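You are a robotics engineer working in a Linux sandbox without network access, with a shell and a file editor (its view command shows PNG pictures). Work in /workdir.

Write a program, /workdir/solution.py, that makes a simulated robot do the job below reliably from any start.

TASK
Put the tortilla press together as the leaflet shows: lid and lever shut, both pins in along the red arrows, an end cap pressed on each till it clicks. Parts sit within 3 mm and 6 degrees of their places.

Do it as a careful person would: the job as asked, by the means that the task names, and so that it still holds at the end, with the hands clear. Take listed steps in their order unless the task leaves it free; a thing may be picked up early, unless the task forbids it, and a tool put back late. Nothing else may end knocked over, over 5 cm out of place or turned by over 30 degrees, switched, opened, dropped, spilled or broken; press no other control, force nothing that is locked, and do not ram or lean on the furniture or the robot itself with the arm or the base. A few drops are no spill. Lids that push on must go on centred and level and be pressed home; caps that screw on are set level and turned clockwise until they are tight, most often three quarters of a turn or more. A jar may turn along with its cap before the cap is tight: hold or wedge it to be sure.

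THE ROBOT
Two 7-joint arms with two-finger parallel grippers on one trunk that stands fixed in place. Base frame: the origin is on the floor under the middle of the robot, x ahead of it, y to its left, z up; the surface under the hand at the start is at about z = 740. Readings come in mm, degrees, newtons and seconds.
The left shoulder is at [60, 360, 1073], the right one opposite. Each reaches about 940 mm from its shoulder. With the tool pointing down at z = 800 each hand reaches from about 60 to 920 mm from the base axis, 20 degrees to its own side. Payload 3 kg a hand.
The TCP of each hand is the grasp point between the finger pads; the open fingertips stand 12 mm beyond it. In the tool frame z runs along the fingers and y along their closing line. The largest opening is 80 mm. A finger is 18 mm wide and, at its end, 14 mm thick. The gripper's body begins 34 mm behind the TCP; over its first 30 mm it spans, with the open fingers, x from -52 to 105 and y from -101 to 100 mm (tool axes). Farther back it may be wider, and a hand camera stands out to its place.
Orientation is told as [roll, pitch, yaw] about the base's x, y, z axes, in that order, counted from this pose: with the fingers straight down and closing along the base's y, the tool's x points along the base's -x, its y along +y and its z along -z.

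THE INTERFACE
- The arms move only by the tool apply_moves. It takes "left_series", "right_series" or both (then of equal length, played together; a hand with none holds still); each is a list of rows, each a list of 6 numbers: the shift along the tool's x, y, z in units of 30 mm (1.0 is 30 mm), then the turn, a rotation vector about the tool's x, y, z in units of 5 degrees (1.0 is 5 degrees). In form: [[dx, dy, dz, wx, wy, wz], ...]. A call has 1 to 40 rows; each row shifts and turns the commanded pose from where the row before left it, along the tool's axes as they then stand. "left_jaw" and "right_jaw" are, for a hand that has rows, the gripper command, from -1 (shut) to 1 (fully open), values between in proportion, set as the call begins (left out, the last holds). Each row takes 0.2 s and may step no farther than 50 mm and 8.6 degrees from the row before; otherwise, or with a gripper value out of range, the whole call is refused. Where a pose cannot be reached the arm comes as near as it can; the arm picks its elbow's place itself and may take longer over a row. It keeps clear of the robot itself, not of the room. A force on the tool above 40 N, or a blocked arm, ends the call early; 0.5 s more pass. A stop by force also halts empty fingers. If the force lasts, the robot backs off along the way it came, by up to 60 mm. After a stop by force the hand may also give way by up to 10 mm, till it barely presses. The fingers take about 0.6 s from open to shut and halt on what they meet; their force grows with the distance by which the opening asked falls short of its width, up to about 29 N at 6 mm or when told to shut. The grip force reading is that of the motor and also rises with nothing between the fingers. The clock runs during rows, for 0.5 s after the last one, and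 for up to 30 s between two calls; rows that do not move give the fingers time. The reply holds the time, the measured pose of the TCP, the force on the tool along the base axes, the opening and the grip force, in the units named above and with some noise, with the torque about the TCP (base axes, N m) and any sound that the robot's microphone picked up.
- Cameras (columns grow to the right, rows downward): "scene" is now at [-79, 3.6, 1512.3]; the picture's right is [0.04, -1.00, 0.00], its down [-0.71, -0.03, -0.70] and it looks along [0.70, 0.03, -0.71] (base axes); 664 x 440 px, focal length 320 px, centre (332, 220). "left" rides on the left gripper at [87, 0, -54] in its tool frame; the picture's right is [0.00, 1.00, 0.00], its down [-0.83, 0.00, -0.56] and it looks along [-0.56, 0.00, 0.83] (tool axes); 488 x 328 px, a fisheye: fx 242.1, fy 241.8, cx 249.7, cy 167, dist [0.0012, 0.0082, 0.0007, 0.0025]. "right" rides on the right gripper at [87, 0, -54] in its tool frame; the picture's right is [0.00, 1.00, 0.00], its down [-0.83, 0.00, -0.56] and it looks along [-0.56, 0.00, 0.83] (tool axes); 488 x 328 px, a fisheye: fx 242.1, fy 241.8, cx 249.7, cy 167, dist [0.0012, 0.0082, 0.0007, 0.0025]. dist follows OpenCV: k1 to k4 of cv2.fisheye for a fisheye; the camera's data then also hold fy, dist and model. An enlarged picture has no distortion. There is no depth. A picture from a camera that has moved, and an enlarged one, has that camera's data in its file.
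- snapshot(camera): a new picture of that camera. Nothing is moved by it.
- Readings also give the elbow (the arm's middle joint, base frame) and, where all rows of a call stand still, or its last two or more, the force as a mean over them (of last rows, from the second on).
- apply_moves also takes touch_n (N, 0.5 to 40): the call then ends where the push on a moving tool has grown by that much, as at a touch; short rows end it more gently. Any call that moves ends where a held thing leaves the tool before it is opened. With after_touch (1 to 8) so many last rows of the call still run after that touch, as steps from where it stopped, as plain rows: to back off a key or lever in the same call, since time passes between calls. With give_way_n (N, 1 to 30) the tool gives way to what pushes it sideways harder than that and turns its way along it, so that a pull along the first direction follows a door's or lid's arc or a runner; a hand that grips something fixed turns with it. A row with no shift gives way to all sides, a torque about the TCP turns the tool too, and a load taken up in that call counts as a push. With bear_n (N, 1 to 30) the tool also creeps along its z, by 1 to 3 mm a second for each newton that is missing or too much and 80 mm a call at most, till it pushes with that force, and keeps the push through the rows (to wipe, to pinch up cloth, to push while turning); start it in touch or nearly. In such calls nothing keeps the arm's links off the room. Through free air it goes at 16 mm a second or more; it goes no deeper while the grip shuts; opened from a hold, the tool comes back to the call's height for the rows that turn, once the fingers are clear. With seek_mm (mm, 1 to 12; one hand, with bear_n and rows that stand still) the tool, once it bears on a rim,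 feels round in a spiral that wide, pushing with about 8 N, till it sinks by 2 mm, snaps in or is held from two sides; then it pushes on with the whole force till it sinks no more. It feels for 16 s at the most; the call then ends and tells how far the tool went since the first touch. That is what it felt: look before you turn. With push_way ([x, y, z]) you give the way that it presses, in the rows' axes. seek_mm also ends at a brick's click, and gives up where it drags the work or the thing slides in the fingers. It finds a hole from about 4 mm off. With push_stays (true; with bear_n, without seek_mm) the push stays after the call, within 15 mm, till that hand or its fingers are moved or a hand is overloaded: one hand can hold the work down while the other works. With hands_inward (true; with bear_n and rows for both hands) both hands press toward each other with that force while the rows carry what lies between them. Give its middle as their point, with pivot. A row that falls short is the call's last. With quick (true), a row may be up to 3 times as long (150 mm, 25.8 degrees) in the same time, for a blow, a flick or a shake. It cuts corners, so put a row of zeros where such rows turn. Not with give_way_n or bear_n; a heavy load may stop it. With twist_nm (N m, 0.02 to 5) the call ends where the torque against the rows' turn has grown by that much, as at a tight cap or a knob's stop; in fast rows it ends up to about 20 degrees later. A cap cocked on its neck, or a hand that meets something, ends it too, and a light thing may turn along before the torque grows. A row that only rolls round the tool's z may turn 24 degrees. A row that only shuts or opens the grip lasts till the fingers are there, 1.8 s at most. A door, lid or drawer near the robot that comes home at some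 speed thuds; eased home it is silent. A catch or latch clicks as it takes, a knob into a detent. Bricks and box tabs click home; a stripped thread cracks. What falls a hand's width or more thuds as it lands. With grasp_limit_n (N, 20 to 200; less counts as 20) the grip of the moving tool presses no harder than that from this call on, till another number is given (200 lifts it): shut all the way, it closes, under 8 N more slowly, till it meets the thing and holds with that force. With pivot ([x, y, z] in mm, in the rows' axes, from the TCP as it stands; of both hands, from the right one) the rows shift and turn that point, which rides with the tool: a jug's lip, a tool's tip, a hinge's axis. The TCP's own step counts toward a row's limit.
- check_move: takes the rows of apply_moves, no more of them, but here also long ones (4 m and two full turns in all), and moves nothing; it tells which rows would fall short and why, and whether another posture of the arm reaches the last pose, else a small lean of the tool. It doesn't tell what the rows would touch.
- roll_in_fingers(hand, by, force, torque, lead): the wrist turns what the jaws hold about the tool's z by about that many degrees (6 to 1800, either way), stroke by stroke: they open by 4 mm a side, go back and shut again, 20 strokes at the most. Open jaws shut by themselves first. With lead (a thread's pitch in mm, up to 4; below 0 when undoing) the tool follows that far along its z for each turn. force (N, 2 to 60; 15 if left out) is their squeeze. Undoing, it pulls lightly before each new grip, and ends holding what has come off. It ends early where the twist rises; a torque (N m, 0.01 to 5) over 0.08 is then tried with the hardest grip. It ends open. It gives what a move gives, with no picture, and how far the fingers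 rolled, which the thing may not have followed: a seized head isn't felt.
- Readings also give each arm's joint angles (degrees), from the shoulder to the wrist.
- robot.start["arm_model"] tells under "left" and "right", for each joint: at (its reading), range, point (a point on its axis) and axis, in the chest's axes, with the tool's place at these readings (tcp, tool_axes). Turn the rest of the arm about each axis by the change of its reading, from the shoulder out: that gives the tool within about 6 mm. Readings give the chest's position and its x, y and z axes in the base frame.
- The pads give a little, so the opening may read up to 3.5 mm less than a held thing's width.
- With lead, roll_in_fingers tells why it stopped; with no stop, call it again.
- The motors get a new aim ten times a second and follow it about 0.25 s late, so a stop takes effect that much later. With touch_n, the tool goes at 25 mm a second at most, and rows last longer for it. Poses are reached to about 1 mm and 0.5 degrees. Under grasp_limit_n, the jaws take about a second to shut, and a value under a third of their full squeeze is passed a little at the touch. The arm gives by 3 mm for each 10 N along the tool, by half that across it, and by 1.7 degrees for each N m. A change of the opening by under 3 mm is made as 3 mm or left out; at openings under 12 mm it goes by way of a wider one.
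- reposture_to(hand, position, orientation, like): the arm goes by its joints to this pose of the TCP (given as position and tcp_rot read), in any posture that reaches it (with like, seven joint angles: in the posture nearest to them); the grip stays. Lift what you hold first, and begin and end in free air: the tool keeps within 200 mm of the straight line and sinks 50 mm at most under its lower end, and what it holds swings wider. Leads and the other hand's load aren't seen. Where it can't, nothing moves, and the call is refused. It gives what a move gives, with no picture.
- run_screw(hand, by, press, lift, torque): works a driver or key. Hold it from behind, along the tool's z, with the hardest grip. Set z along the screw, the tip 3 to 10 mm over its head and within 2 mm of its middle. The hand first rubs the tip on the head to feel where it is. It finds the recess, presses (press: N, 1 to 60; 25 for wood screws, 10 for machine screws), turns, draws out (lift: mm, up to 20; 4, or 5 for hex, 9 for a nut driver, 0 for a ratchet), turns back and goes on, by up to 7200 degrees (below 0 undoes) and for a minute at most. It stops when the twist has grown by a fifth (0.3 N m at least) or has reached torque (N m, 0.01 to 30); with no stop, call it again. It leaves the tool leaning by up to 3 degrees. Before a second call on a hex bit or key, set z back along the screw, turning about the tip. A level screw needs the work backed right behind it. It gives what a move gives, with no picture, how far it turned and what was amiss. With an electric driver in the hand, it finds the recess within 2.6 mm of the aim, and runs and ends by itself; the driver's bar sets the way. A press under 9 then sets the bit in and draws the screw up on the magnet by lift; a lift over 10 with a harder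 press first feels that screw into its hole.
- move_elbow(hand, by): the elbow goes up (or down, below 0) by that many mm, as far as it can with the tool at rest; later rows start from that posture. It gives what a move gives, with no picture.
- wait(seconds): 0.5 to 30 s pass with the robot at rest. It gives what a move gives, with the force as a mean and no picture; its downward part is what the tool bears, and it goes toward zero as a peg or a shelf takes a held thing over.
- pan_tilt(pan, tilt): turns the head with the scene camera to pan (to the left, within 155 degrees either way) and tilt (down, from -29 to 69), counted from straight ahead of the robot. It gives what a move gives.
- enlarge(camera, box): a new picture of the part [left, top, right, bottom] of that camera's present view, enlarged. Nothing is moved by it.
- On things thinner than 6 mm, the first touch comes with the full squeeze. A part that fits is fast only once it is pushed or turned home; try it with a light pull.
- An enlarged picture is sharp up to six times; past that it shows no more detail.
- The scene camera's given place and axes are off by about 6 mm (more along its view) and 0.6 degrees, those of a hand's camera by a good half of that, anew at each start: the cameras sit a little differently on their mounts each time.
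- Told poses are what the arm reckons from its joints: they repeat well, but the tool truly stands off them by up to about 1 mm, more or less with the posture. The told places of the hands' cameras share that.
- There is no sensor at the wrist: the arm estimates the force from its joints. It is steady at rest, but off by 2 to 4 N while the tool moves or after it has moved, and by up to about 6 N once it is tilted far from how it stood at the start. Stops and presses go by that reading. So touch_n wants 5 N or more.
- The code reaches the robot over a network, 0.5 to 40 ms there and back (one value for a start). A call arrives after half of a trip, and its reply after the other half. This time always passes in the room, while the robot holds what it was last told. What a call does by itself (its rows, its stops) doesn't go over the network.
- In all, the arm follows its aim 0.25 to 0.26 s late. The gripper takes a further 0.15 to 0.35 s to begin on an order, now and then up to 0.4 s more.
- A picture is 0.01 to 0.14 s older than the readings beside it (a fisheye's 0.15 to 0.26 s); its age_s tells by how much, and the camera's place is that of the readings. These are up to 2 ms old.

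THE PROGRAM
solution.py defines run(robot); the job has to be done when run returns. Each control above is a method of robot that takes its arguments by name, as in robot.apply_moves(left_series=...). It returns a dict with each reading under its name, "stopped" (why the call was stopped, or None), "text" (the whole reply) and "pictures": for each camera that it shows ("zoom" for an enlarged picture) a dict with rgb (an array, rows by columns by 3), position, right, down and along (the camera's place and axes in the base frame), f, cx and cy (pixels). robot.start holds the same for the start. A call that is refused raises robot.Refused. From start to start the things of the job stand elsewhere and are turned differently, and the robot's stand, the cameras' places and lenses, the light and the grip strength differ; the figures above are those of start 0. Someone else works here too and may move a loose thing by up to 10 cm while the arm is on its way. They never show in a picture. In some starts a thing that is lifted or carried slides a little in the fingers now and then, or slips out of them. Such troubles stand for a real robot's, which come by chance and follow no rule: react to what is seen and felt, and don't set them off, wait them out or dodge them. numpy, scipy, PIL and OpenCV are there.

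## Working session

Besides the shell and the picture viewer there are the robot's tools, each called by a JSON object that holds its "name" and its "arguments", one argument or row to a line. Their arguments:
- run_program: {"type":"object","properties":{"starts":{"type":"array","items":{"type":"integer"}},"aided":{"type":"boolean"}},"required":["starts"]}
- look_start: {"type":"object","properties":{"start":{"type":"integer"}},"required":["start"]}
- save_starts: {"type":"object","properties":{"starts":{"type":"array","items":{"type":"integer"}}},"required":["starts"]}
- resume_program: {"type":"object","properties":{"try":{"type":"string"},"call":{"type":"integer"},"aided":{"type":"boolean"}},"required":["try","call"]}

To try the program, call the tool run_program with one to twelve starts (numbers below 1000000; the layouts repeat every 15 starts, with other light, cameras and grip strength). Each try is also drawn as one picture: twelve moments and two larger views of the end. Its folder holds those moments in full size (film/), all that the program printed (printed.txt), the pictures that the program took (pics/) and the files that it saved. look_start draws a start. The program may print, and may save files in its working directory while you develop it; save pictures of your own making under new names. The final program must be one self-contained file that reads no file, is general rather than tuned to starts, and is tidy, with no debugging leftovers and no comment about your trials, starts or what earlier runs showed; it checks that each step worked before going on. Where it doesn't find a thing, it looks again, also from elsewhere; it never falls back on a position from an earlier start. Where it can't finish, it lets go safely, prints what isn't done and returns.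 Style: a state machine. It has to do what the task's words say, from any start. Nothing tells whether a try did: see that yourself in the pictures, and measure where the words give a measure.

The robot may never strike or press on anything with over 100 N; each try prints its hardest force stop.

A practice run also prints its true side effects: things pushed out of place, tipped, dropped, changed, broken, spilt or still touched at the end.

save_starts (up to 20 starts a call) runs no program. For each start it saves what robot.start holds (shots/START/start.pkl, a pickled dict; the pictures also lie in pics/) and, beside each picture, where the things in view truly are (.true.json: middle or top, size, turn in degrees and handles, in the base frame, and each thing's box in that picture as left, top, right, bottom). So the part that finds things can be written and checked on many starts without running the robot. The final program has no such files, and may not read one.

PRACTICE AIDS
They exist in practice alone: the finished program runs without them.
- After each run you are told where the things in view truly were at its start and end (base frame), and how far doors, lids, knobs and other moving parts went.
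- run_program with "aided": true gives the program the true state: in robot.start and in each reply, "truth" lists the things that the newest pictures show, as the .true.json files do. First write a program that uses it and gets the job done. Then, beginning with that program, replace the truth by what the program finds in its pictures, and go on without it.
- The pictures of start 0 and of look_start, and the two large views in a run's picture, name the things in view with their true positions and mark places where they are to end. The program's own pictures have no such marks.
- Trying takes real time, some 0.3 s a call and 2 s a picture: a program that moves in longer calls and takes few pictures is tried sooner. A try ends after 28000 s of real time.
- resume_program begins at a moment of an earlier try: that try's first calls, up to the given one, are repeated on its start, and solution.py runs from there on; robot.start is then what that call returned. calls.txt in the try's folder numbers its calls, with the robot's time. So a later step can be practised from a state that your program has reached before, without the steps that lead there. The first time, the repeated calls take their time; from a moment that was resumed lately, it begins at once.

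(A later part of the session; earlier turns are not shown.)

```bash
cd /workdir && cat src/70_skills.py
```

```text
# ---------------------------------------------------------------- looking and handling

IN_HAND = {LID_KIND: (0.5, 6, 4, 5, 0.5, 0.4), LEVER_KIND: (0.5, 6, 4, 5, 1, 0.5), PIN_KIND: (0.5, 4, 2, 5, 0.1, 1),
           CAP_KIND: (0.5, 3, 3, 4, 0.1, 2)}       # how far a part may lie from its grip, in mm and degrees
AT_SEAT = {LID_KIND: (3, 3, 2, 1.5, 1.5, 3), LEVER_KIND: (3, 3, 2, 1.5, 2, 3), PIN_KIND: (1, 5, 1, 1, 0.1, 1),
           CAP_KIND: (1, 5, 1, 1.5, 0.1, 1.5)}       # and from its seat
NEARLY_KNOWN = (2, 2, 0.7, 0.03, 0.03, 0.5)
KNOWN_LENGTHWISE = (2, 0.03, 0.03, 0.03, 0.03, 0.2)


def around(way):
    """Headings all round, the nearest to that one first."""
    return [way + turned for turned in both_ways(*range(20, 181, 20))]


class Skills:
    """What the states are made of: each skill does its bit or raises Trouble."""

    def __init__(self, robot):
        self.world = World()
        self.rig = Rig(robot, self.world)
        self.arms = self.rig.arms
        self.planner = Planner(self.world, self.arms)

    def arm_near(self, point):
        return self.arms["left" if point[1] > 40 else "right"]

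    def make_way(self, arm):
        arm.other.travel(arm.other.park)

    def sight(self, arm, point, distance, radius, ways=None, leans=(0, -15, -30)):
        """A view of a point along one of those headings, or else along about that of the arm."""
        tool = next(arm.viewpoints(point, distance, ways or around(heading(point - arm.shoulder)), leans), None)
        if tool is None:
            raise Trouble(f"the {arm.side} hand has no place to look from")
        arm.travel(tool)
        return arm.look(point, radius)

    def locate(self, arm, thing, **looking):
        """Finds a thing again from nearby; gives the view."""
        self.make_way(arm)
        radius = thing.shape.radius + 35
        view = self.sight(arm, thing.middle, 130 + radius, radius, **looking)
        if not self.world.find(thing, view, self.world.nearby(thing, 30)):
            raise Trouble(f"the {thing.name} is not where it was seen")
        self.refit(thing, [view])
        return view

    def locate_cap(self, arm, cap):
        """Finds a cap again, and sees which of its ends is open."""
        for _ in range(3):
            axis = heading(cap.pose.R[:, 1])
            ways = [axis + end + turned for turned in both_ways(15, 30) for end in (180, 0)]
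            view = self.locate(arm, cap, ways=ways, leans=(8, 0, 16))
            facing = unit(cap.pose.inv(view.pose.p))[1]
            if abs(facing) > 0.42:
                if view.shows_hole(cap.pose(8 * np.sign(facing) * EY), cap.pose.R[:, 1], 9) != (facing > 0):
                    cap.pose = cap.pose @ HALF_TURN
                    self.refit(cap, [view])
                return view
        raise Trouble("the ends of the cap could not be seen")

    def refit(self, thing, views):
        """Makes a thing's pose exact; the last view has to bear it out."""
        others = self.world.bodies(thing)
        guess = self.world.rate(thing, thing.pose, views, others, (4, 2.5, 1.5, 1))
        guess = self.world.rate(thing, guess.pose, views[-1:], others, (1.5, 1), np.minimum(thing.kind.slack, 0.5))
        if guess.score < thing.kind.enough:
            raise Trouble(f"the {thing.name} is not where it was seen")
        thing.pose = guess.pose

    def calibrate_camera(self, arm):
        """Finds how a hand's camera sits, from the base seen from three sides and from the finger pads."""
        base = self.world.base
        arm.camera.pose = Pose()
        self.make_way(arm)
        way, views = heading(base.middle - arm.shoulder), []
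        for distance, turned in ((400, 15), (270, -5), (300, -45)):
            views.append(self.sight(arm, base.middle, distance, 150, around(way + turned * arm.sign)))
            if not self.world.find(base, views[-1], self.world.nearby(base, 45 if len(views) == 1 else 8)):
                raise Trouble("the base is not where it was seen")
        guesses, others = [Guess(base.shape, base.pose, (5, 5, 1, 0.1, 0.1, 3), list(views))], self.world.bodies(base)
        fit(views, guesses, others, [arm.camera], (8, 6, 4, 2.5, 1.5, 1))
        for opening, places, radius in ((30, [0], 34), (80, [44, -44], 20)):
            arm.jaws(opening)
            close = [arm.look(arm.pose([0, y, 3]), radius) for y in places]
            for view in close:
                view.hands = []
            guesses.append(Guess(pads_shape(arm.opening), arm.pose, [0.01] * 6, close))
        fit(views, guesses, others, [arm.camera], (4, 2.5, 1.5, 1, 0.6))
        if min(guess.support for guess in guesses) < 0.5:
            raise Trouble(f"the {arm.side} camera could not be calibrated")
        base.pose = guesses[0].pose

    def correct_scene_camera(self, view):
        """Shifts the scene camera so that it sees the base where the hands have seen it."""
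        base, camera = self.world.base, self.rig.scene
        seen = Thing(BASE_KIND)
        seen.pose = base.pose
        if self.world.find(seen, view, self.world.nearby(seen, 45), [base]):
            camera.pose = view.told.inv @ view.pose.shifted(base.pose.p - seen.pose.p)
            fit([view], [Guess(base.shape, base.pose, [0.01] * 6)], cameras=[camera], reaches=(4, 2.5, 1.5))

    def take(self, picking, views=()):
        """Grips a thing, looking at it on the way down."""
        arm, thing, grip, views = picking.arm, picking.thing, picking.grip, list(views)
        self.make_way(arm)
        arm.jaws(grip.opening)
        arm.travel(backed(picking.tool, HOVER))
        for back in (30, 20):
            views.append(arm.look(thing.middle, thing.shape.radius + 15))
            self.refit(thing, views)
            picking = next(self.planner.pickings(thing, [grip], [arm], margin=2), picking)
            if arm.feel(backed(picking.tool, back)):
                raise Trouble(f"something is in the way of the {thing.name}")
        arm.settle(backed(picking.tool, 20))
        if arm.feel(picking.tool) and arm.pose.gap(picking.tool)[0] > 2.5:
            raise Trouble(f"something is in the way of the {thing.name}")
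        arm.settle(picking.tool)
        self.grip(arm, thing, arm.pose.inv @ rolled(thing.pose, picking.roll), grip)

    def grip(self, arm, thing, place, grip):
        arm.jaws(0)
        if abs(arm.opening - grip.width) > 3:
            raise Trouble(f"the {arm.side} hand missed the {thing.name}")
        thing.pose, arm.load = None, Load(thing, place, grip)

    def lift(self, arm):
        if arm.feel(arm.pose.shifted(25 * EZ), 14):
            raise Trouble(f"the {arm.load.thing.name} is caught on something")

    def let_go(self, arm, opening=None):
        load, arm.load = arm.load, None
        load.thing.pose = arm.pose @ load.place
        arm.jaws(opening or load.grip.opening)

    def back_off(self, arm):
        arm.move(backed(arm.pose, 20), 5)
        arm.move(backed(arm.pose, 30).shifted(10 * EZ))

    def get_clear(self, arm):
        """Raises a hand from wherever it has stopped; it keeps a part that comes up with it."""
        if arm.load and arm.load.thing is self.world.base:
            self.let_go(arm)
        if arm.pose.p[2] < TABLE_Z + 110:
            if not arm.load and arm.opening > 3:
                arm.jaws(max(arm.opening + 10, 26))
            if arm.feel(arm.pose.shifted(50 * EZ), 12) and arm.load:
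                self.let_go(arm)
                arm.feel(backed(arm.pose, 50), 12)

    def lay(self, arm, pose):
        """Puts what a hand holds down on the table, at that pose."""
        tool = pose @ arm.load.place.inv
        arm.travel(tool.shifted(45 * EZ))
        arm.feel(tool.shifted(-4 * EZ), 6)
        self.let_go(arm)
        self.back_off(arm)

    def see_load(self, arm, view):
        """Finds how the part lies in the hand."""
        load = arm.load
        thing, others, best = load.thing, self.world.bodies(), None
        shifts = itertools.product(both_ways(6, 12), both_ways(5), both_ways(10, 20))
        for y, z, pitch in shifts:
            start = arm.pose @ load.place @ Pose([0, y, z] + load.grip.pose.p, rx(pitch)) @ Pose(-load.grip.pose.p)
            guess = self.world.rate(thing, start, [view], others, (3, 2, 1.2, 0.8), IN_HAND[thing.kind],
                                    arm.pose @ load.first_place)
            best = guess if best is None or guess.support > best.support else best
            if best.support > 0.6:
                break
        if best.support < 0.4:
            raise Trouble(f"the {thing.name} has shifted in the hand")
        load.place = arm.pose.inv @ best.pose

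    def see_base(self, arm, view, slack=NEARLY_KNOWN):
        """Corrects the pose of the base, as far as it shows in a close view."""
        base = self.world.base
        others = self.world.bodies(base) + ([(arm.load.thing.shape, arm.pose @ arm.load.place)] if arm.load else [])
        guess = self.world.rate(base, base.pose, [view], others, (4, 2.5, 1.5, 1), slack)
        if guess.shown > 60:
            if guess.support < 0.35:
                raise Trouble("the base is not where it was seen")
            base.pose = guess.pose

    def look_at_work(self, arm, step):
        """Sees the hinge and the part in the hand in one picture."""
        base = self.world.base
        if step.small:
            hole = base.pose(step.hole + 24 * unit(step.out))
            view = arm.look((hole + arm.pose.p) / 2, norm(hole - arm.pose.p) / 2 + 35)
        else:
            view = arm.look(arm.pose([35, 0, 25]), 120)
        if arm.load:
            self.see_load(arm, view)
        self.see_base(arm, view, NEARLY_KNOWN if step.small else KNOWN_LENGTHWISE)

    def line_up(self, arm, step, where):
        """Brings the part in the hand to a pose in the base's axes, till the camera shows it there."""
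        near = False
        for _ in range(6):
            goal = self.world.base.pose @ where @ arm.load.place.inv
            if arm.pose.gap(goal)[0] > 5 and arm.feel(goal):
                raise Trouble(f"the {arm.load.thing.name} has met something")
            arm.settle(goal)
            if near:
                return
            self.look_at_work(arm, step)
            distance, angle = (arm.pose @ arm.load.place).gap(self.world.base.pose @ where)
            near = distance < 1.3 and angle < 2.5
        raise Trouble(f"the {arm.load.thing.name} could not be lined up")

    def bring(self, seating, step):
        """Carries the part in the hand to above the way into its seat, and looks."""
        arm = seating.arm
        arm.travel(self.world.base.pose @ seating.seat.shifted(1.2 * step.out + 35 * EZ) @ arm.load.place.inv)
        self.look_at_work(arm, step)

    def short_of(self, arm, step):
        """How far the part in the hand still is from its seat, along the way in."""
        return (self.world.base.pose.inv((arm.pose @ arm.load.place).p) - step.seat.p) @ unit(step.out)

    def view_press(self, step):
        """Two views of the press from about where a step is done, or of the whole press if there is no step."""
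        base, arm = self.world.base, self.arms[step.sides[0] if step else "left"]
        self.make_way(arm)
        point = base.pose(step.hole * [1, 0.9 if step.small else 0.6, 1] if step else 50 * EZ)
        distance, radius = (270, 150) if step is None else (190, 95) if step.small else (230, 130)
        return [self.sight(arm, point, distance, radius, around(base.pose.yaw + 90 + turned)) for turned in (35, -35)]

    def fit_press(self, views, more=(), left_out=()):
        """Fits the base, each part on it and some more guesses, all as things of their own."""
        world, base = self.world, self.world.base
        guesses = [Guess(BASE, base.pose, NEARLY_KNOWN)]
        guesses += [Guess(step.kind.shape, base.pose @ seat, AT_SEAT[step.kind]) for step, seat in zip(STEPS, world.seats)]
        fit(views, [*guesses, *more], world.bodies(base, *left_out), reaches=(4, 2.5, 1.5, 1))
        if guesses[0].support < 0.4:
            raise Trouble("the base is not where it was seen")
        base.pose = guesses[0].pose
        world.set_seats([base.pose.inv @ guess.pose if guess.support > 0.5 and guess.shown > 100 else seat
                         for guess, seat in zip(guesses[1:], world.seats)])

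    def find_seated(self, step, part, views):
        """Tells whether a part shows at or near its seat, and gives it that pose."""
        world, best = self.world, None
        for out in np.arange(0, norm(step.out) - 5, 7) if step.small else (0,):
            guess = Guess(part.shape, world.base.pose @ step.seat.shifted(out * unit(step.out)), AT_SEAT[step.kind])
            self.fit_press(views, [guess], [part])
            guess.score = guess.support * views[0].colour_fit(part.shape, guess.pose, world.bodies(part))
            best = guess if best is None or guess.score > best.score else best
            if best.score > 0.65:
                break
        there = best.score > 0.55 and step.offsets(world.base.pose.inv @ best.pose)[0] > -2.5
        if there:
            part.pose = best.pose
        return there

    def set_fingertips(self, index, grip, out, others):
        """Puts shut fingertips against the end of a pin or cap that is `out` mm from its seat, and pushes it home."""
        step, base = STEPS[index], self.world.base
        seating = self.planner.seating(index, base.pose, others, [grip])
        if seating is None:
            raise Trouble(f"the {step.name} is out of reach")
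        arm = seating.arm

        def tool(by):
            return base.pose @ seating.seat.shifted(by * unit(step.out)) @ grip.pose

        arm.jaws(0)
        arm.travel(backed(tool(out + 6), 55))
        self.see_base(arm, arm.look(base.pose(step.hole), 70))
        if arm.feel(tool(out + 6)):
            raise Trouble(f"something is in the way of the {step.name}")
        arm.settle(tool(out + 6))
        arm.feel(tool(0), 10)
        return arm

    def withdraw(self, arm, step):
        arm.shift(self.world.base.pose.R @ unit(step.out) * 5, 3)
        self.back_off(arm)

    def press_together(self):
        """Both hands press toward each other till the cap clicks, then ease off; tells whether it did."""
        self.rig.sounds.clear()
        arms = self.arms.values()
        ways = {arm.side: arm.sign * self.world.base.pose.R[:, 0] for arm in arms}

        def shift(by, step):
            self.rig.call("apply_moves", **{arm.side + "_series": arm.shift_rows(by * ways[arm.side], step) + STILL * 3
                                            for arm in arms})

        def force():
            return min(-arm.force @ ways[arm.side] for arm in arms)

        pressed = 0.0
        while not self.rig.sounds and force() < 30 and pressed < 26:
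            shift(1.5, 0.75)
            pressed += 1.5
        while pressed > 0 and force() > 3:
            ease = min(pressed, 0.5 * force())
            shift(-ease, 1.5)
            pressed -= ease
        return bool(self.rig.sounds)
```

```bash
cd /workdir && cat src/80_job.py; cat tools/hooks.py; cat tools/lg.sh
```

```text
# ---------------------------------------------------------------- the state machine

MOST_SETBACKS = 4


class Job(Skills):
    """Each state is a method that returns the next state, or None at the end."""

    def __init__(self, robot):
        super().__init__(robot)
        self.calibrated = self.corrected = False
        self.checked = False        # whether the present hinge has been looked at since anything happened to it
        self.searched = False       # whether the hands have searched the table since the last survey
        self.placed_for = None      # the step for which the base was last slid into place
        self.part = self.seating = self.view = None
        self.presses, self.clicked = 0, False
        self.setbacks = 0

    @property
    def step(self):
        return STEPS[self.world.done]

    def run(self):
        state = self.survey
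        while state and self.setbacks <= MOST_SETBACKS:
            try:
                state = state()
            except Trouble as trouble:
                state = self.setback(trouble, self.recover)
        self.finish()
        left = [step.name for step in STEPS[self.world.done:]]
        print("Not done: " + ", ".join(left) + "." if left else "The press is put together.")

    def setback(self, reason, state):
        print(f"Setback: {reason}.")
        self.setbacks += 1
        return state

    def holder(self, thing):
        return next((arm for arm in self.arms.values() if arm.load and arm.load.thing is thing), None)

    def missing(self):
        return [thing for thing in (self.world.base, *self.world.loose) if thing.pose is None and not self.holder(thing)]

    def unaccounted(self):
        """A part for the present step that is near its seat or has not been found, if there is one."""
        seat = self.world.base.pose @ self.step.seat
        near = [part for part in self.world.parts(self.step.kind) if norm(part.middle - seat(part.shape.middle)) < 60]
        return next(iter(near + [part for part in self.missing() if part.kind is self.step.kind]), None)

    def survey(self):
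        """Finds all things with the scene camera."""
        world = self.world
        for arm in self.arms.values():
            arm.travel(arm.park)
        view = self.rig.overview()
        if self.calibrated and not self.corrected:
            self.correct_scene_camera(view)
            self.corrected = True
        if not world.find(world.table, view, world.haunts(world.table)) and world.table.pose is None:
            raise Trouble("the table was not found")
        things = [thing for thing in world.things if not self.holder(thing)]
        for thing in things:
            thing.pose = None
        for thing in things:
            world.find(thing, view, world.haunts(thing))
        self.checked = self.searched = False
        return self.calibrate if world.base.pose else self.look_around

    def look_around(self):
        """Searches the table with the hands' cameras for what the scene camera did not find."""
        world = self.world
        for y, x in itertools.product((90, 270, 450, -90, -270, -450), (90, 270)):
            point = np.array([world.table.pose.p[0] + x, world.table.pose.p[1] + y, TABLE_Z])
            arm = self.arm_near(point)
            if self.missing():
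                self.make_way(arm)
                view = self.sight(arm, point, 330, 200)
                for thing in self.missing():
                    world.find(thing, view, [[(lies, point, 100) for lies, _, _ in areas[:2]]
                                             for areas in world.haunts(thing)])
        self.searched = True
        if world.base.pose is None:
            raise Trouble("the base was not found")
        return self.calibrate

    def calibrate(self):
        if self.calibrated:
            return self.resume
        for arm in self.arms.values():
            self.calibrate_camera(arm)
        self.calibrated = True
        return self.survey

    def resume(self):
        """Goes on after a survey, with the part in the hand if there is one."""
        world = self.world
        arm = next((arm for arm in self.arms.values() if arm.load), None)
        self.locate(arm.other if arm else self.arm_near(world.base.middle), world.base)
        if arm is None:
            return self.plan
        seatings = self.planner.seatings(world.done, world.base.pose, world.bodies(world.base), [arm.load.grip])
        self.seating = next((seating for seating in seatings if seating.arm is arm), None)
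        arm.load.tries += 1
        if self.seating and arm.load.tries < 2 and self.planner.hinge_cost(world.base.pose, world.done, 2) < math.inf:
            self.make_way(arm)
            return self.fitting()
        self.lay(arm, self.planner.free_place(arm))
        return self.survey

    def plan(self):
        """Chooses what comes next."""
        world, planner = self.world, self.planner
        if not world.loose:
            return self.centre
        if not self.checked and (world.done % 3 or self.unaccounted()):
            return self.check
        if self.missing() and not self.searched:
            return self.look_around
        cost = planner.hinge_cost(world.base.pose, world.done, 2)
        awkward = cost > 25 or planner.blocks(world.base.pose)
        if cost == math.inf or (awkward and world.done % 3 == 0 and self.placed_for != world.done):
            return self.move_base
        parts = world.parts(self.step.kind)
        if not parts:
            raise Trouble(f"no {self.step.kind.name} was found")
        self.part = next((part for part in parts if planner.fetching(part)), parts[0])
        return self.fetch

    def move_base(self):
        """Slides the base, with its weight partly taken off, to where both hands can work on the present hinge."""
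        world, base = self.world, self.world.base
        sliding = self.planner.sliding()
        again, self.placed_for = self.placed_for == world.done, world.done
        if sliding is None:
            raise Trouble("there is no place for the base where the hands can work")
        picking, track = sliding
        arm = picking.arm
        self.take(picking)
        tools = [arm.pose] + [pose @ arm.load.place.inv for pose in track]
        arm.follow([tool.shifted(5 * EZ) for tool in tools])
        arm.feel(tools[-1], 12)
        self.let_go(arm)
        self.back_off(arm)
        self.locate(arm, base)
        self.checked = False
        return self.setback("the base had to be moved again", self.plan) if again else self.plan

    def fetch(self):
        """Takes the part so that it can be fitted, or else leads to a state that makes this possible."""
        world, part, step = self.world, self.part, self.step
        fetching = self.planner.fetching(part)
        arm = fetching[0].arm if fetching else self.arm_near(part.middle)
        if not step.small:
            self.locate(arm, world.base)
        self.view = (self.locate_cap if step.kind is CAP_KIND else self.locate)(arm, part)
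        fetching = self.planner.fetching(part)
        if fetching is None:
            return self.hand_over if step.kind is LEVER_KIND and self.planner.handover(part) else self.ferry
        picking, self.seating = fetching
        self.take(picking, [self.view] * (picking.arm is arm))
        self.lift(picking.arm)
        return self.fitting()

    def fitting(self):
        return {PIN_KIND: self.insert_pin, CAP_KIND: self.put_cap}.get(self.step.kind, self.set_down)

    def hand_over(self):
        """Turns a lever that lies on its side upright, by passing it from one hand to the other."""
        picking, pose, self.seating = self.planner.handover(self.part)
        giver, taker, grip = picking.arm, self.seating.arm, self.seating.grip
        self.take(picking, [self.view])
        self.lift(giver)
        giver.travel(pose @ giver.load.place.inv)
        giver.settle(pose @ giver.load.place.inv)
        self.see_load(giver, giver.look(giver.pose.p, 120))
        self.part.pose = giver.pose @ giver.load.place
        taker.jaws(44)
        taker.travel(backed(self.part.pose @ grip.pose, 110))
        for back in (45, 0):
            self.refit(self.part, [taker.look(self.part.middle, 120)])
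            if taker.feel(backed(self.part.pose @ grip.pose, back)):
                raise Trouble("the hands could not pass the lever")
        taker.settle(self.part.pose @ grip.pose)
        self.grip(taker, self.part, taker.pose.inv @ self.part.pose, grip)
        giver.load = None
        giver.jaws(44)
        giver.move(backed(giver.pose, 110), 10)
        self.make_way(taker)
        return self.set_down

    def ferry(self):
        """Lays a part that is out of reach, or lies awkwardly, where it can be fetched."""
        ferrying = self.planner.ferrying(self.part)
        if ferrying is None:
            raise Trouble(f"the {self.part.name} is out of reach")
        picking, pose = ferrying
        self.take(picking)
        self.lift(picking.arm)
        self.lay(picking.arm, pose)
        return self.setback(f"the {self.part.name} had to be laid down elsewhere first", self.plan)

    def set_down(self):
        """Lowers the lid or the lever, with its knuckle between the ears."""
        step, seating, arm = self.step, self.seating, self.seating.arm
        self.bring(seating, step)
        for aside in (0, 0, 1.2, -1.2):
            seat = seating.seat.shifted(aside * EX)
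            self.line_up(arm, step, seat.shifted(step.out))
            arm.feel(self.world.base.pose @ seat.shifted(-2 * EZ) @ arm.load.place.inv)
            if self.short_of(arm, step) < 2:
                self.let_go(arm)
                self.back_off(arm)
                return self.check
            arm.move(self.world.base.pose @ seat.shifted(step.out) @ arm.load.place.inv, 5)
        raise Trouble(f"the {step.name} does not go between the ears")

    def insert_pin(self):
        """Slides the pin in along the red arrow, as far as the fingers can hold it."""
        step, seating, arm = self.step, self.seating, self.seating.arm
        way = unit(step.out)
        self.bring(seating, step)
        for _ in range(3):
            self.line_up(arm, step, seating.seat.shifted(step.out))
            for short in (42, seating.short):
                arm.feel(self.world.base.pose @ seating.seat.shifted(short * way) @ arm.load.place.inv, 7)
                self.look_at_work(arm, step)
                if self.short_of(arm, step) > short + 4:
                    break
            else:
                self.let_go(arm, 28)
                self.back_off(arm)
                return self.push_pin
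            arm.shift(self.world.base.pose.R @ way * (norm(step.out) - self.short_of(arm, step)), 4)
        raise Trouble("the pin does not go in")

    def push_pin(self):
        """Pushes the pin home with the fingertips."""
        world, step = self.world, self.step
        out = step.offsets(world.base.pose.inv @ self.part.pose)[0]
        arm = self.set_fingertips(world.done, BACKING, out, world.bodies(world.base, self.part))
        self.part.pose = world.base.pose @ step.seat
        self.withdraw(arm, step)
        return self.check

    def put_cap(self):
        """Slides the cap onto the pin and presses it till it clicks, while the other hand backs the pin's head."""
        world, step, seating, arm = self.world, self.step, self.seating, self.seating.arm
        self.bring(seating, step)
        self.set_fingertips(world.done - 1, BACKING, 4, world.bodies(world.base))
        self.line_up(arm, step, seating.seat.shifted(step.out))
        arm.feel(world.base.pose @ seating.seat @ arm.load.place.inv, 10)
        if self.short_of(arm, step) > 6:
            arm.shift(world.base.pose.R @ unit(step.out) * 14, 4)
            raise Trouble("the cap does not go onto the pin")
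        self.presses, self.clicked = 1, self.press_together()
        self.let_go(arm, 26)
        self.withdraw(arm.other, STEPS[world.done - 1])
        self.withdraw(arm, step)
        return self.check

    def press_cap(self):
        """Presses a cap that is on its pin, but has not clicked, with the fingertips."""
        world, step = self.world, self.step
        others = world.bodies(world.base, self.part)
        backer = self.set_fingertips(world.done - 1, BACKING, 12, others)
        presser = self.set_fingertips(world.done, PRESSING, 12, others)
        self.presses, self.clicked = self.presses + 1, self.press_together() or self.clicked
        self.withdraw(backer, STEPS[world.done - 1])
        self.withdraw(presser, step)
        return self.check

    def check(self):
        """Looks which parts of the present hinge are in their seats, and leads on accordingly."""
        world = self.world
        views = self.view_press(self.step)
        self.checked = True
        while world.done % 3:
            world.count_out()
        while self.checked and self.unaccounted():
            step, self.part = self.step, self.unaccounted()
            if not self.find_seated(step, self.part, views):
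                return self.setback(f"the {step.name} is not in its seat", self.plan)
            out, aside, angle = step.offsets(world.base.pose.inv @ self.part.pose)
            fault = f"the {step.name} is {out:.1f} mm out, {aside:.1f} mm aside and {angle:.1f} degrees off"
            if step.kind is PIN_KIND and aside < 2.2 and out > 1.5:
                return self.setback(fault, self.push_pin)
            if step.kind is CAP_KIND and aside < 3 and (out > 2 or not (self.clicked or self.presses > 2)):
                return self.setback(fault if self.clicked else "the cap has not clicked", self.press_cap)
            if out > 2 or aside > 2.2 or angle > 4.5:
                return self.setback(fault, self.plan)
            world.count_in(self.part)
            if step.kind is CAP_KIND:
                self.presses, self.clicked, self.checked = 0, False, False
        return self.plan

    def centre(self):
        """Centres lid and lever, which have play on their pins, by shutting the fingers on both."""
        world, aim = self.world, 0.0
        for attempt in range(4):
            self.fit_press(self.view_press(None))
            askew = [(seat @ step.seat.inv)(55 * EZ)[0] for step, seat in zip(STEPS, world.seats) if not step.small]
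            aim -= np.mean(askew) if attempt else 0
            picking = next(self.planner.pickings(world.base, centring_grips(aim)), None)
            if max(np.abs(askew)) < 1.4 or attempt == 3 or picking is None:
                break
            self.take(picking)
            self.let_go(picking.arm)
            self.back_off(picking.arm)
        print("The lid lies {:.1f} mm and the lever {:.1f} mm off the middle.".format(*np.abs(askew)))
        return None

    def recover(self):
        """Gets the hands clear without dropping anything, then starts over from a survey."""
        for arm in self.arms.values():
            self.get_clear(arm)
        return self.survey

    def finish(self):
        """Lays down what the hands still hold, and takes them away."""
        def empty(arm):
            if arm.load:
                self.lay(arm, self.planner.free_place(arm))

        for action, arm in itertools.product((self.get_clear, empty, lambda arm: arm.travel(arm.park)), self.arms.values()):
            try:
                action(arm)
            except Trouble as trouble:
                print(f"Setback: {trouble}.")


def run(robot):
    Job(robot).run()


# ---- dev hooks (not part of the final program)
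import time as _t, pickle as _pk, os as _os
_LOG=open('log.txt','w'); _N=[0]; _T0=_t.time(); _JOB=[None]
def _log(*a): print('%5.0f'%(_t.time()-_T0),*a,file=_LOG,flush=True)
def _overlay(view,things):
    im=view.rgb.copy()
    for shape,pose in things:
        P,T,w=shape.outline(pose.inv(view.pose.p)); P=pose(P); ok=view.shows(P)
        for u,ww in zip(view.project(P[ok]),w[ok]): cv2.circle(im,(int(u[0]*16),int(u[1]*16)),13,(0,255,0) if ww>.5 else (0,160,255),-1,cv2.LINE_AA,4)
    return im
_VIEWS=[]
_view_init=View.__init__
def _vi(self,picture,camera,hands=()):
    _view_init(self,picture,camera,hands); self.n=len(_VIEWS); self.last={}; self.picture=picture; _VIEWS.append(self)
View.__init__=_vi
_fit=fit
def _name(shape):
    for k in ('BASE','LID','LEVER','PIN','CAP','PIN_REST','CAP_REST','LEVER_REST','TABLE','LEAFLET'):
        if globals()[k] is shape: return k
    return 'PRESS' if len(shape.solids)>10 else 'pads'
def fit(views,guesses,blockers=(),cameras=(),reaches=(6,4,2.5,1.5,1)):
    before=[g.pose for g in guesses]
    _fit(views,guesses,blockers,cameras,reaches)
    for g in guesses:
        for v in g.views or views:
            v.last.setdefault(_name(g.shape),[]).append((g.support,g.shape,g.pose))
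    if views[0].camera is not _JOB[0].rig.scene:
        _log('   fit v%s'%[v.n for v in views],' '.join('%s %.2f %dmm d(%.1f,%.1f)'%(_name(g.shape),g.support,g.shown,*b.gap(g.pose)) for g,b in zip(guesses,before)))
def _wrap(cls,name,after=None):
    f=getattr(cls,name)
    def g(self,*a,**k):
        if after is None: _log(name.upper(),'done',self.world.done,'call',_N[0])
        r=f(self,*a,**k)
        if after: after(self,r,*a,**k)
        return r
    g.__name__=name; setattr(cls,name,g)
for _n in 'survey look_around calibrate resume plan move_base fetch hand_over ferry set_down insert_pin push_pin put_cap press_cap check centre recover finish'.split(): _wrap(Job,_n)
_wrap(Arm,'feel',lambda s,r,goal,*a: _log('  feel',s.side,goal,'touch' if r else '','e',np.round(s.pose.p-goal.p,1),'F',s.force))
_wrap(Arm,'travel',lambda s,r,goal: goal is s.park or _log('  travel',s.side,goal,'e',np.round(s.pose.p-goal.p,1)))
_wrap(Arm,'jaws',lambda s,r,o: _log('  jaws',s.side,o,s.opening))
_wrap(Skills,'see_load',lambda s,r,arm,v: _log('  load',arm.load.grip.pose.inv.inv@arm.load.place))
_wrap(Skills,'find_seated',lambda s,r,step,part,v: _log('  seated',step.name,r,part.pose and (s.world.base.pose.inv@part.pose),part.pose and np.round(step.offsets(s.world.base.pose.inv@part.pose),1)))
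_wrap(Skills,'fit_press',lambda s,r,*a: _log('  press',s.world.base.pose,_err(s.world.base,s.world.base.pose),*s.world.seats))
_TRUTH={}
def _err(thing,pose):
    c=[t for k,t in _TRUTH.items() if k[0].endswith(thing.name)]
    if not c or pose is None: return ''
    m=pose(thing.kind.shape.middle); t=min(c,key=lambda t:norm(np.array(t['centre'])-m))
    return 'truth-est %s'%np.round(np.array(t['centre'])-m,1)
_wrap(Skills,'refit',lambda s,r,thing,v: _log('  at',thing.name,thing.pose,_err(thing,thing.pose)))
_call=Rig.call
def _c(self,control,**a):
    r=_call(self,control,**a); _N[0]+=1
    if r.get('truth') and control in ('enlarge','snapshot'):
        for n in {t['name'] for t in r['truth']}:
            for k in [k for k in _TRUTH if k[0]==n]: del _TRUTH[k]
        for i,t in enumerate(r['truth']): _TRUTH[t['name'],i]=t
    odd={k:str(v)[:70] for k,v in r.items() if not k.startswith(('left_','right_','left joints','right joints','stopped in','chest','head','text','truth','pictures','clock')) and v}
    if odd: _log('  !',odd)
    if 'left_series' in a and 'right_series' in a: _log('  both',*[(x.pose.p.round(1),x.force,x.opening) for x in self.arms.values()])
    return r
Rig.call=_c
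_print=print
def print(*a,**k):
    _print(*a,**k)
    if 'file' not in k: _log('>>',*a)
def run(robot):
    job=_JOB[0]=Job(robot)
    try: job.run()
    finally:
        _os.makedirs('views',exist_ok=True)
        for v in _VIEWS:
            th=[]
            for k,l in v.last.items(): th+=[(s,p) for _,s,p in ([l[-1]] if v.camera is not job.rig.scene else sorted(l,key=lambda x:-x[0])[:1])]
            cv2.imwrite('views/%d.jpg'%v.n,_overlay(v,th)[...,::-1],[1,92])
        _pk.dump([dict(picture=v.picture,camera=(v.camera.pose.p,v.camera.pose.R),hands=[(p.p,p.R) for _,p in v.hands],last={k:[(a,p.p,p.R) for a,_,p in l] for k,l in v.last.items()}) for v in _VIEWS],open('views.pkl','wb'))
        _log('END calls',_N[0])
#!/bin/bash
# lg.sh RUN START pattern before after
grep -v "  jaws\|'stopped'" runs/$(printf %03d $1)_start$2/log.txt | grep -B${4:-25} -A${5:-3} -- "$3" | cut -c1-${W:-165} | sed 's/^ *[0-9]* //; s/  */ /g'
```

```bash
cd /workdir && ls runs/020_start6 && cat runs/020_start6/printed.txt | head -30 && grep -v "  jaws\|'stopped'\|   fit" runs/020_start6/log.txt | cut -c1-170 | sed 's/^ *[0-9]* //; s/  */ /g' | awk '/^FETCH done 3/{p=1} p' | head -90
```

```text
calls.txt
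film
film.png
log.txt
pics
printed.txt
solution.py
views
views.pkl
Setback: the lid had to be laid down elsewhere first.
Setback: the lever slipped out of the right hand.
Setback: the lever is not where it was seen.
Setback: the lever is not where it was seen.
Setback: the lever is not where it was seen.
Not done: lever, pin of the lever, cap of the lever.
FETCH done 3 call 300
 travel right (659.3, 56.5, 958.6 | -180.0, 0.0, -145.2) e [-2.1 0.7 -1.1]
 at base (721.4, 100.2, 740.0 | 0.5, 0.0, -109.4) truth-est [-1.1 -1.6 0. ]
 travel right (723.1, -363.0, 931.1 | 180.0, 0.0, 179.7) e [1.8 0.3 1.2]
 at lever (713.7, -417.1, 749.9 | -1.2, -1.8, -55.1) truth-est [-1.3 -0.6 1.2]
 travel right (771.1, -373.6, 845.4 | -178.2, -1.2, -145.2) e [ 0.3 0.1 -0.5]
 at lever (713.4, -417.2, 751.3 | -1.4, -1.9, -55.0) truth-est [-0.9 -0.8 0.1]
 feel right (770.8, -375.5, 786.6 | -178.1, -1.4, -145.0) e [ 0.6 -0.6 -0.1] F [-0.6 0.78 0.11]
 at lever (713.5, -417.2, 751.5 | -1.2, -1.6, -55.1) truth-est [-1. -0.6 -0.3]
 feel right (770.9, -376.2, 777.0 | -178.4, -1.2, -145.1) e [0.3 0.3 0. ] F [-1.17 0.91 0.44]
 feel right (770.9, -376.9, 757.0 | -178.4, -1.2, -145.1) e [0.2 0.1 0.1] F [-1.04 1.38 -0.45]
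 feel right (770.8, -376.5, 781.7 | -178.4, -1.3, -145.0) e [ 0. 0. -0.2] F [ 0.17 1.01 -2.22]
SET_DOWN done 3 call 326
>> Setback: the lever slipped out of the right hand.
RECOVER done 3 call 327
 feel right (736.5, -169.8, 888.2 | -178.9, -0.1, -167.9) e [ 0.3 0.2 -0.4] F [ 0.44 1.25 -0.9 ]
SURVEY done 3 call 328
CALIBRATE done 3 call 337
RESUME done 3 call 337
 travel left (650.5, 127.4, 960.2 | -180.0, 0.0, 158.5) e [ 0.2 -0.1 -0.4]
 at base (722.2, 98.7, 739.9 | 0.0, -0.0, -110.0) truth-est [-2.2 -0. 0.1]
PLAN done 3 call 340
FETCH done 3 call 340
 travel right (659.6, 55.9, 959.9 | -180.0, 0.0, -145.3) e [ 0. -0.1 2.6]
 at base (721.1, 100.1, 740.6 | -0.0, 0.1, -109.2) truth-est [-1.2 -1.4 -0.6]
 travel right (682.2, -216.5, 938.6 | -180.0, 0.0, -167.0) e [ 1.4 -0. 0.7]
 at lever (657.4, -211.8, 758.5 | -173.7, 86.8, 103.9) truth-est [ 6.9 -0.6 -5.5]
HAND_OVER done 3 call 347
 travel right (713.2, -209.8, 855.0 | 176.8, -0.4, -172.4) e [-0. 0.4 0.1]
 at lever (659.7, -211.1, 751.7 | 159.6, 88.0, 77.1) truth-est [ 4.6 -1.1 -0.7]
 feel right (714.0, -205.1, 789.3 | 178.1, 0.7, -172.5) e [0.4 0. 0.5] F [-0.66 1.54 0.4 ]
>> Setback: the lever is not where it was seen.
RECOVER done 3 call 354
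 feel right (714.2, -205.2, 839.8 | 178.6, 0.7, -172.4) e [-1.1 0. -0.9] F [ 0.29 0.77 -2.16]
SURVEY done 3 call 356
CALIBRATE done 3 call 365
RESUME done 3 call 365
 travel left (650.4, 127.4, 960.2 | 180.0, 0.0, 158.5) e [-1.1 0. -1.9]
 at base (722.2, 98.8, 739.6 | -0.0, -0.0, -110.1) truth-est [-2.3 -0.2 0.4]
PLAN done 3 call 368
FETCH done 3 call 368
 travel right (659.6, 56.0, 959.7 | -180.0, 0.0, -145.2) e [ 1.1 -0.2 1. ]
 at base (721.2, 100.3, 740.4 | -0.0, 0.1, -109.2) truth-est [-1.3 -1.5 -0.4]
 travel right (683.8, -217.1, 937.4 | -180.0, 0.0, -167.1) e [ 1.2 0.1 -0.5]
 at lever (659.5, -211.2, 753.4 | 158.0, 88.8, 75.6) truth-est [ 4.8 -1. -2.1]
HAND_OVER done 3 call 375
 travel right (713.6, -205.9, 850.9 | 178.9, 0.4, -172.5) e [-0.3 0.1 0.3]
 at lever (660.1, -211.1, 751.0 | 154.6, 88.2, 72.2) truth-est [ 4.2 -1.3 -0.2]
 feel right (714.3, -204.9, 790.8 | 178.4, 0.8, -172.4) e [-0.5 -1.2 -0.8] F [ 0.83 -0.02 0.29]
>> Setback: the lever is not where it was seen.
RECOVER done 3 call 382
 feel right (713.7, -205.8, 840.2 | 178.6, 0.9, -172.5) e [ 0.6 0.5 -0.7] F [-1.09 0.53 -1.9 ]
SURVEY done 3 call 384
CALIBRATE done 3 call 393
RESUME done 3 call 393
 travel left (650.5, 127.4, 960.2 | 180.0, 0.0, 158.5) e [ 0.4 0.4 -0.5]
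 at base (722.1, 98.7, 739.9 | 0.0, -0.0, -110.1) truth-est [-2.1 -0.1 0.1]
PLAN done 3 call 396
FETCH done 3 call 396
 travel right (659.5, 55.9, 959.9 | -180.0, 0.0, -145.3) e [ 1.5 -0.4 -0.4]
 at base (721.2, 100.1, 740.3 | -0.0, 0.1, -109.2) truth-est [-1.2 -1.4 -0.3]
 travel right (683.4, -216.8, 937.6 | -180.0, 0.0, -167.1) e [-0. -0.3 -0.6]
 at lever (658.9, -211.3, 754.9 | 168.7, 89.2, 86.3) truth-est [ 5.4 -1.1 -3.1]
HAND_OVER done 3 call 403
 travel right (713.3, -205.3, 852.0 | 179.2, 0.2, -172.4) e [-0.4 0.1 0.5]
 at lever (659.5, -211.1, 752.5 | 169.0, 87.6, 86.6) truth-est [ 4.8 -1.2 -1. ]
 feel right (713.9, -205.4, 789.9 | 177.6, 0.5, -172.4) e [-0.2 0. -0.8] F [-0.04 0.8 0.87]
>> Setback: the lever is not where it was seen.
FINISH done 3 call 410
 feel right (713.7, -205.6, 839.1 | 177.6, 0.7, -172.2) e [-0.2 0.2 -0.4] F [-0.38 1.39 -1.45]
>> Not done: lever, pin of the lever, cap of the lever.
END calls 413
```

```bash
cd /workdir && grep -n "fit v" runs/020_start6/log.txt | tail -22 | cut -c1-120; ls runs/020_start6/views | wc -l
```

```text
352:  483    fit v[66, 67] LEVER 0.75 1079mm d(2.6,1.0)
353:  483    fit v[67] LEVER 0.75 520mm d(0.1,0.4)
356:  486    fit v[66, 67, 68] LEVER 0.73 1607mm d(0.9,0.4)
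357:  486    fit v[68] LEVER 0.72 532mm d(0.2,0.5)
366:  505    fit v[71] PRESS 0.73 2022mm d(2.5,0.7)
367:  505    fit v[71] PRESS 0.58 1937mm d(1.7,0.2)
368:  505    fit v[71] PRESS 0.73 2026mm d(0.2,0.2)
369:  505    fit v[71] PRESS 0.73 2026mm d(0.0,0.0)
374:  511    fit v[72] PRESS 0.75 1957mm d(1.7,0.9)
375:  511    fit v[72] PRESS 0.50 2050mm d(2.9,0.6)
376:  512    fit v[72] PRESS 0.75 1957mm d(0.1,0.0)
377:  512    fit v[72] PRESS 0.75 1957mm d(0.0,0.0)
380:  514    fit v[73] LEVER 0.75 522mm d(5.4,2.0)
381:  514    fit v[73] LEVER 0.61 542mm d(12.1,0.9)
382:  514    fit v[73] LEVER 0.59 559mm d(11.5,1.5)
383:  514    fit v[73] LEVER 0.55 592mm d(10.6,3.0)
384:  514    fit v[73] LEVER 0.71 559mm d(3.1,4.4)
385:  514    fit v[73] LEVER 0.74 558mm d(0.4,1.3)
390:  518    fit v[73, 74] LEVER 0.75 1079mm d(2.4,1.9)
391:  518    fit v[74] LEVER 0.76 520mm d(0.1,0.2)
394:  521    fit v[73, 74, 75] LEVER 0.72 1604mm d(3.0,0.5)
395:  521    fit v[75] LEVER 0.72 520mm d(0.6,0.4)
76
```

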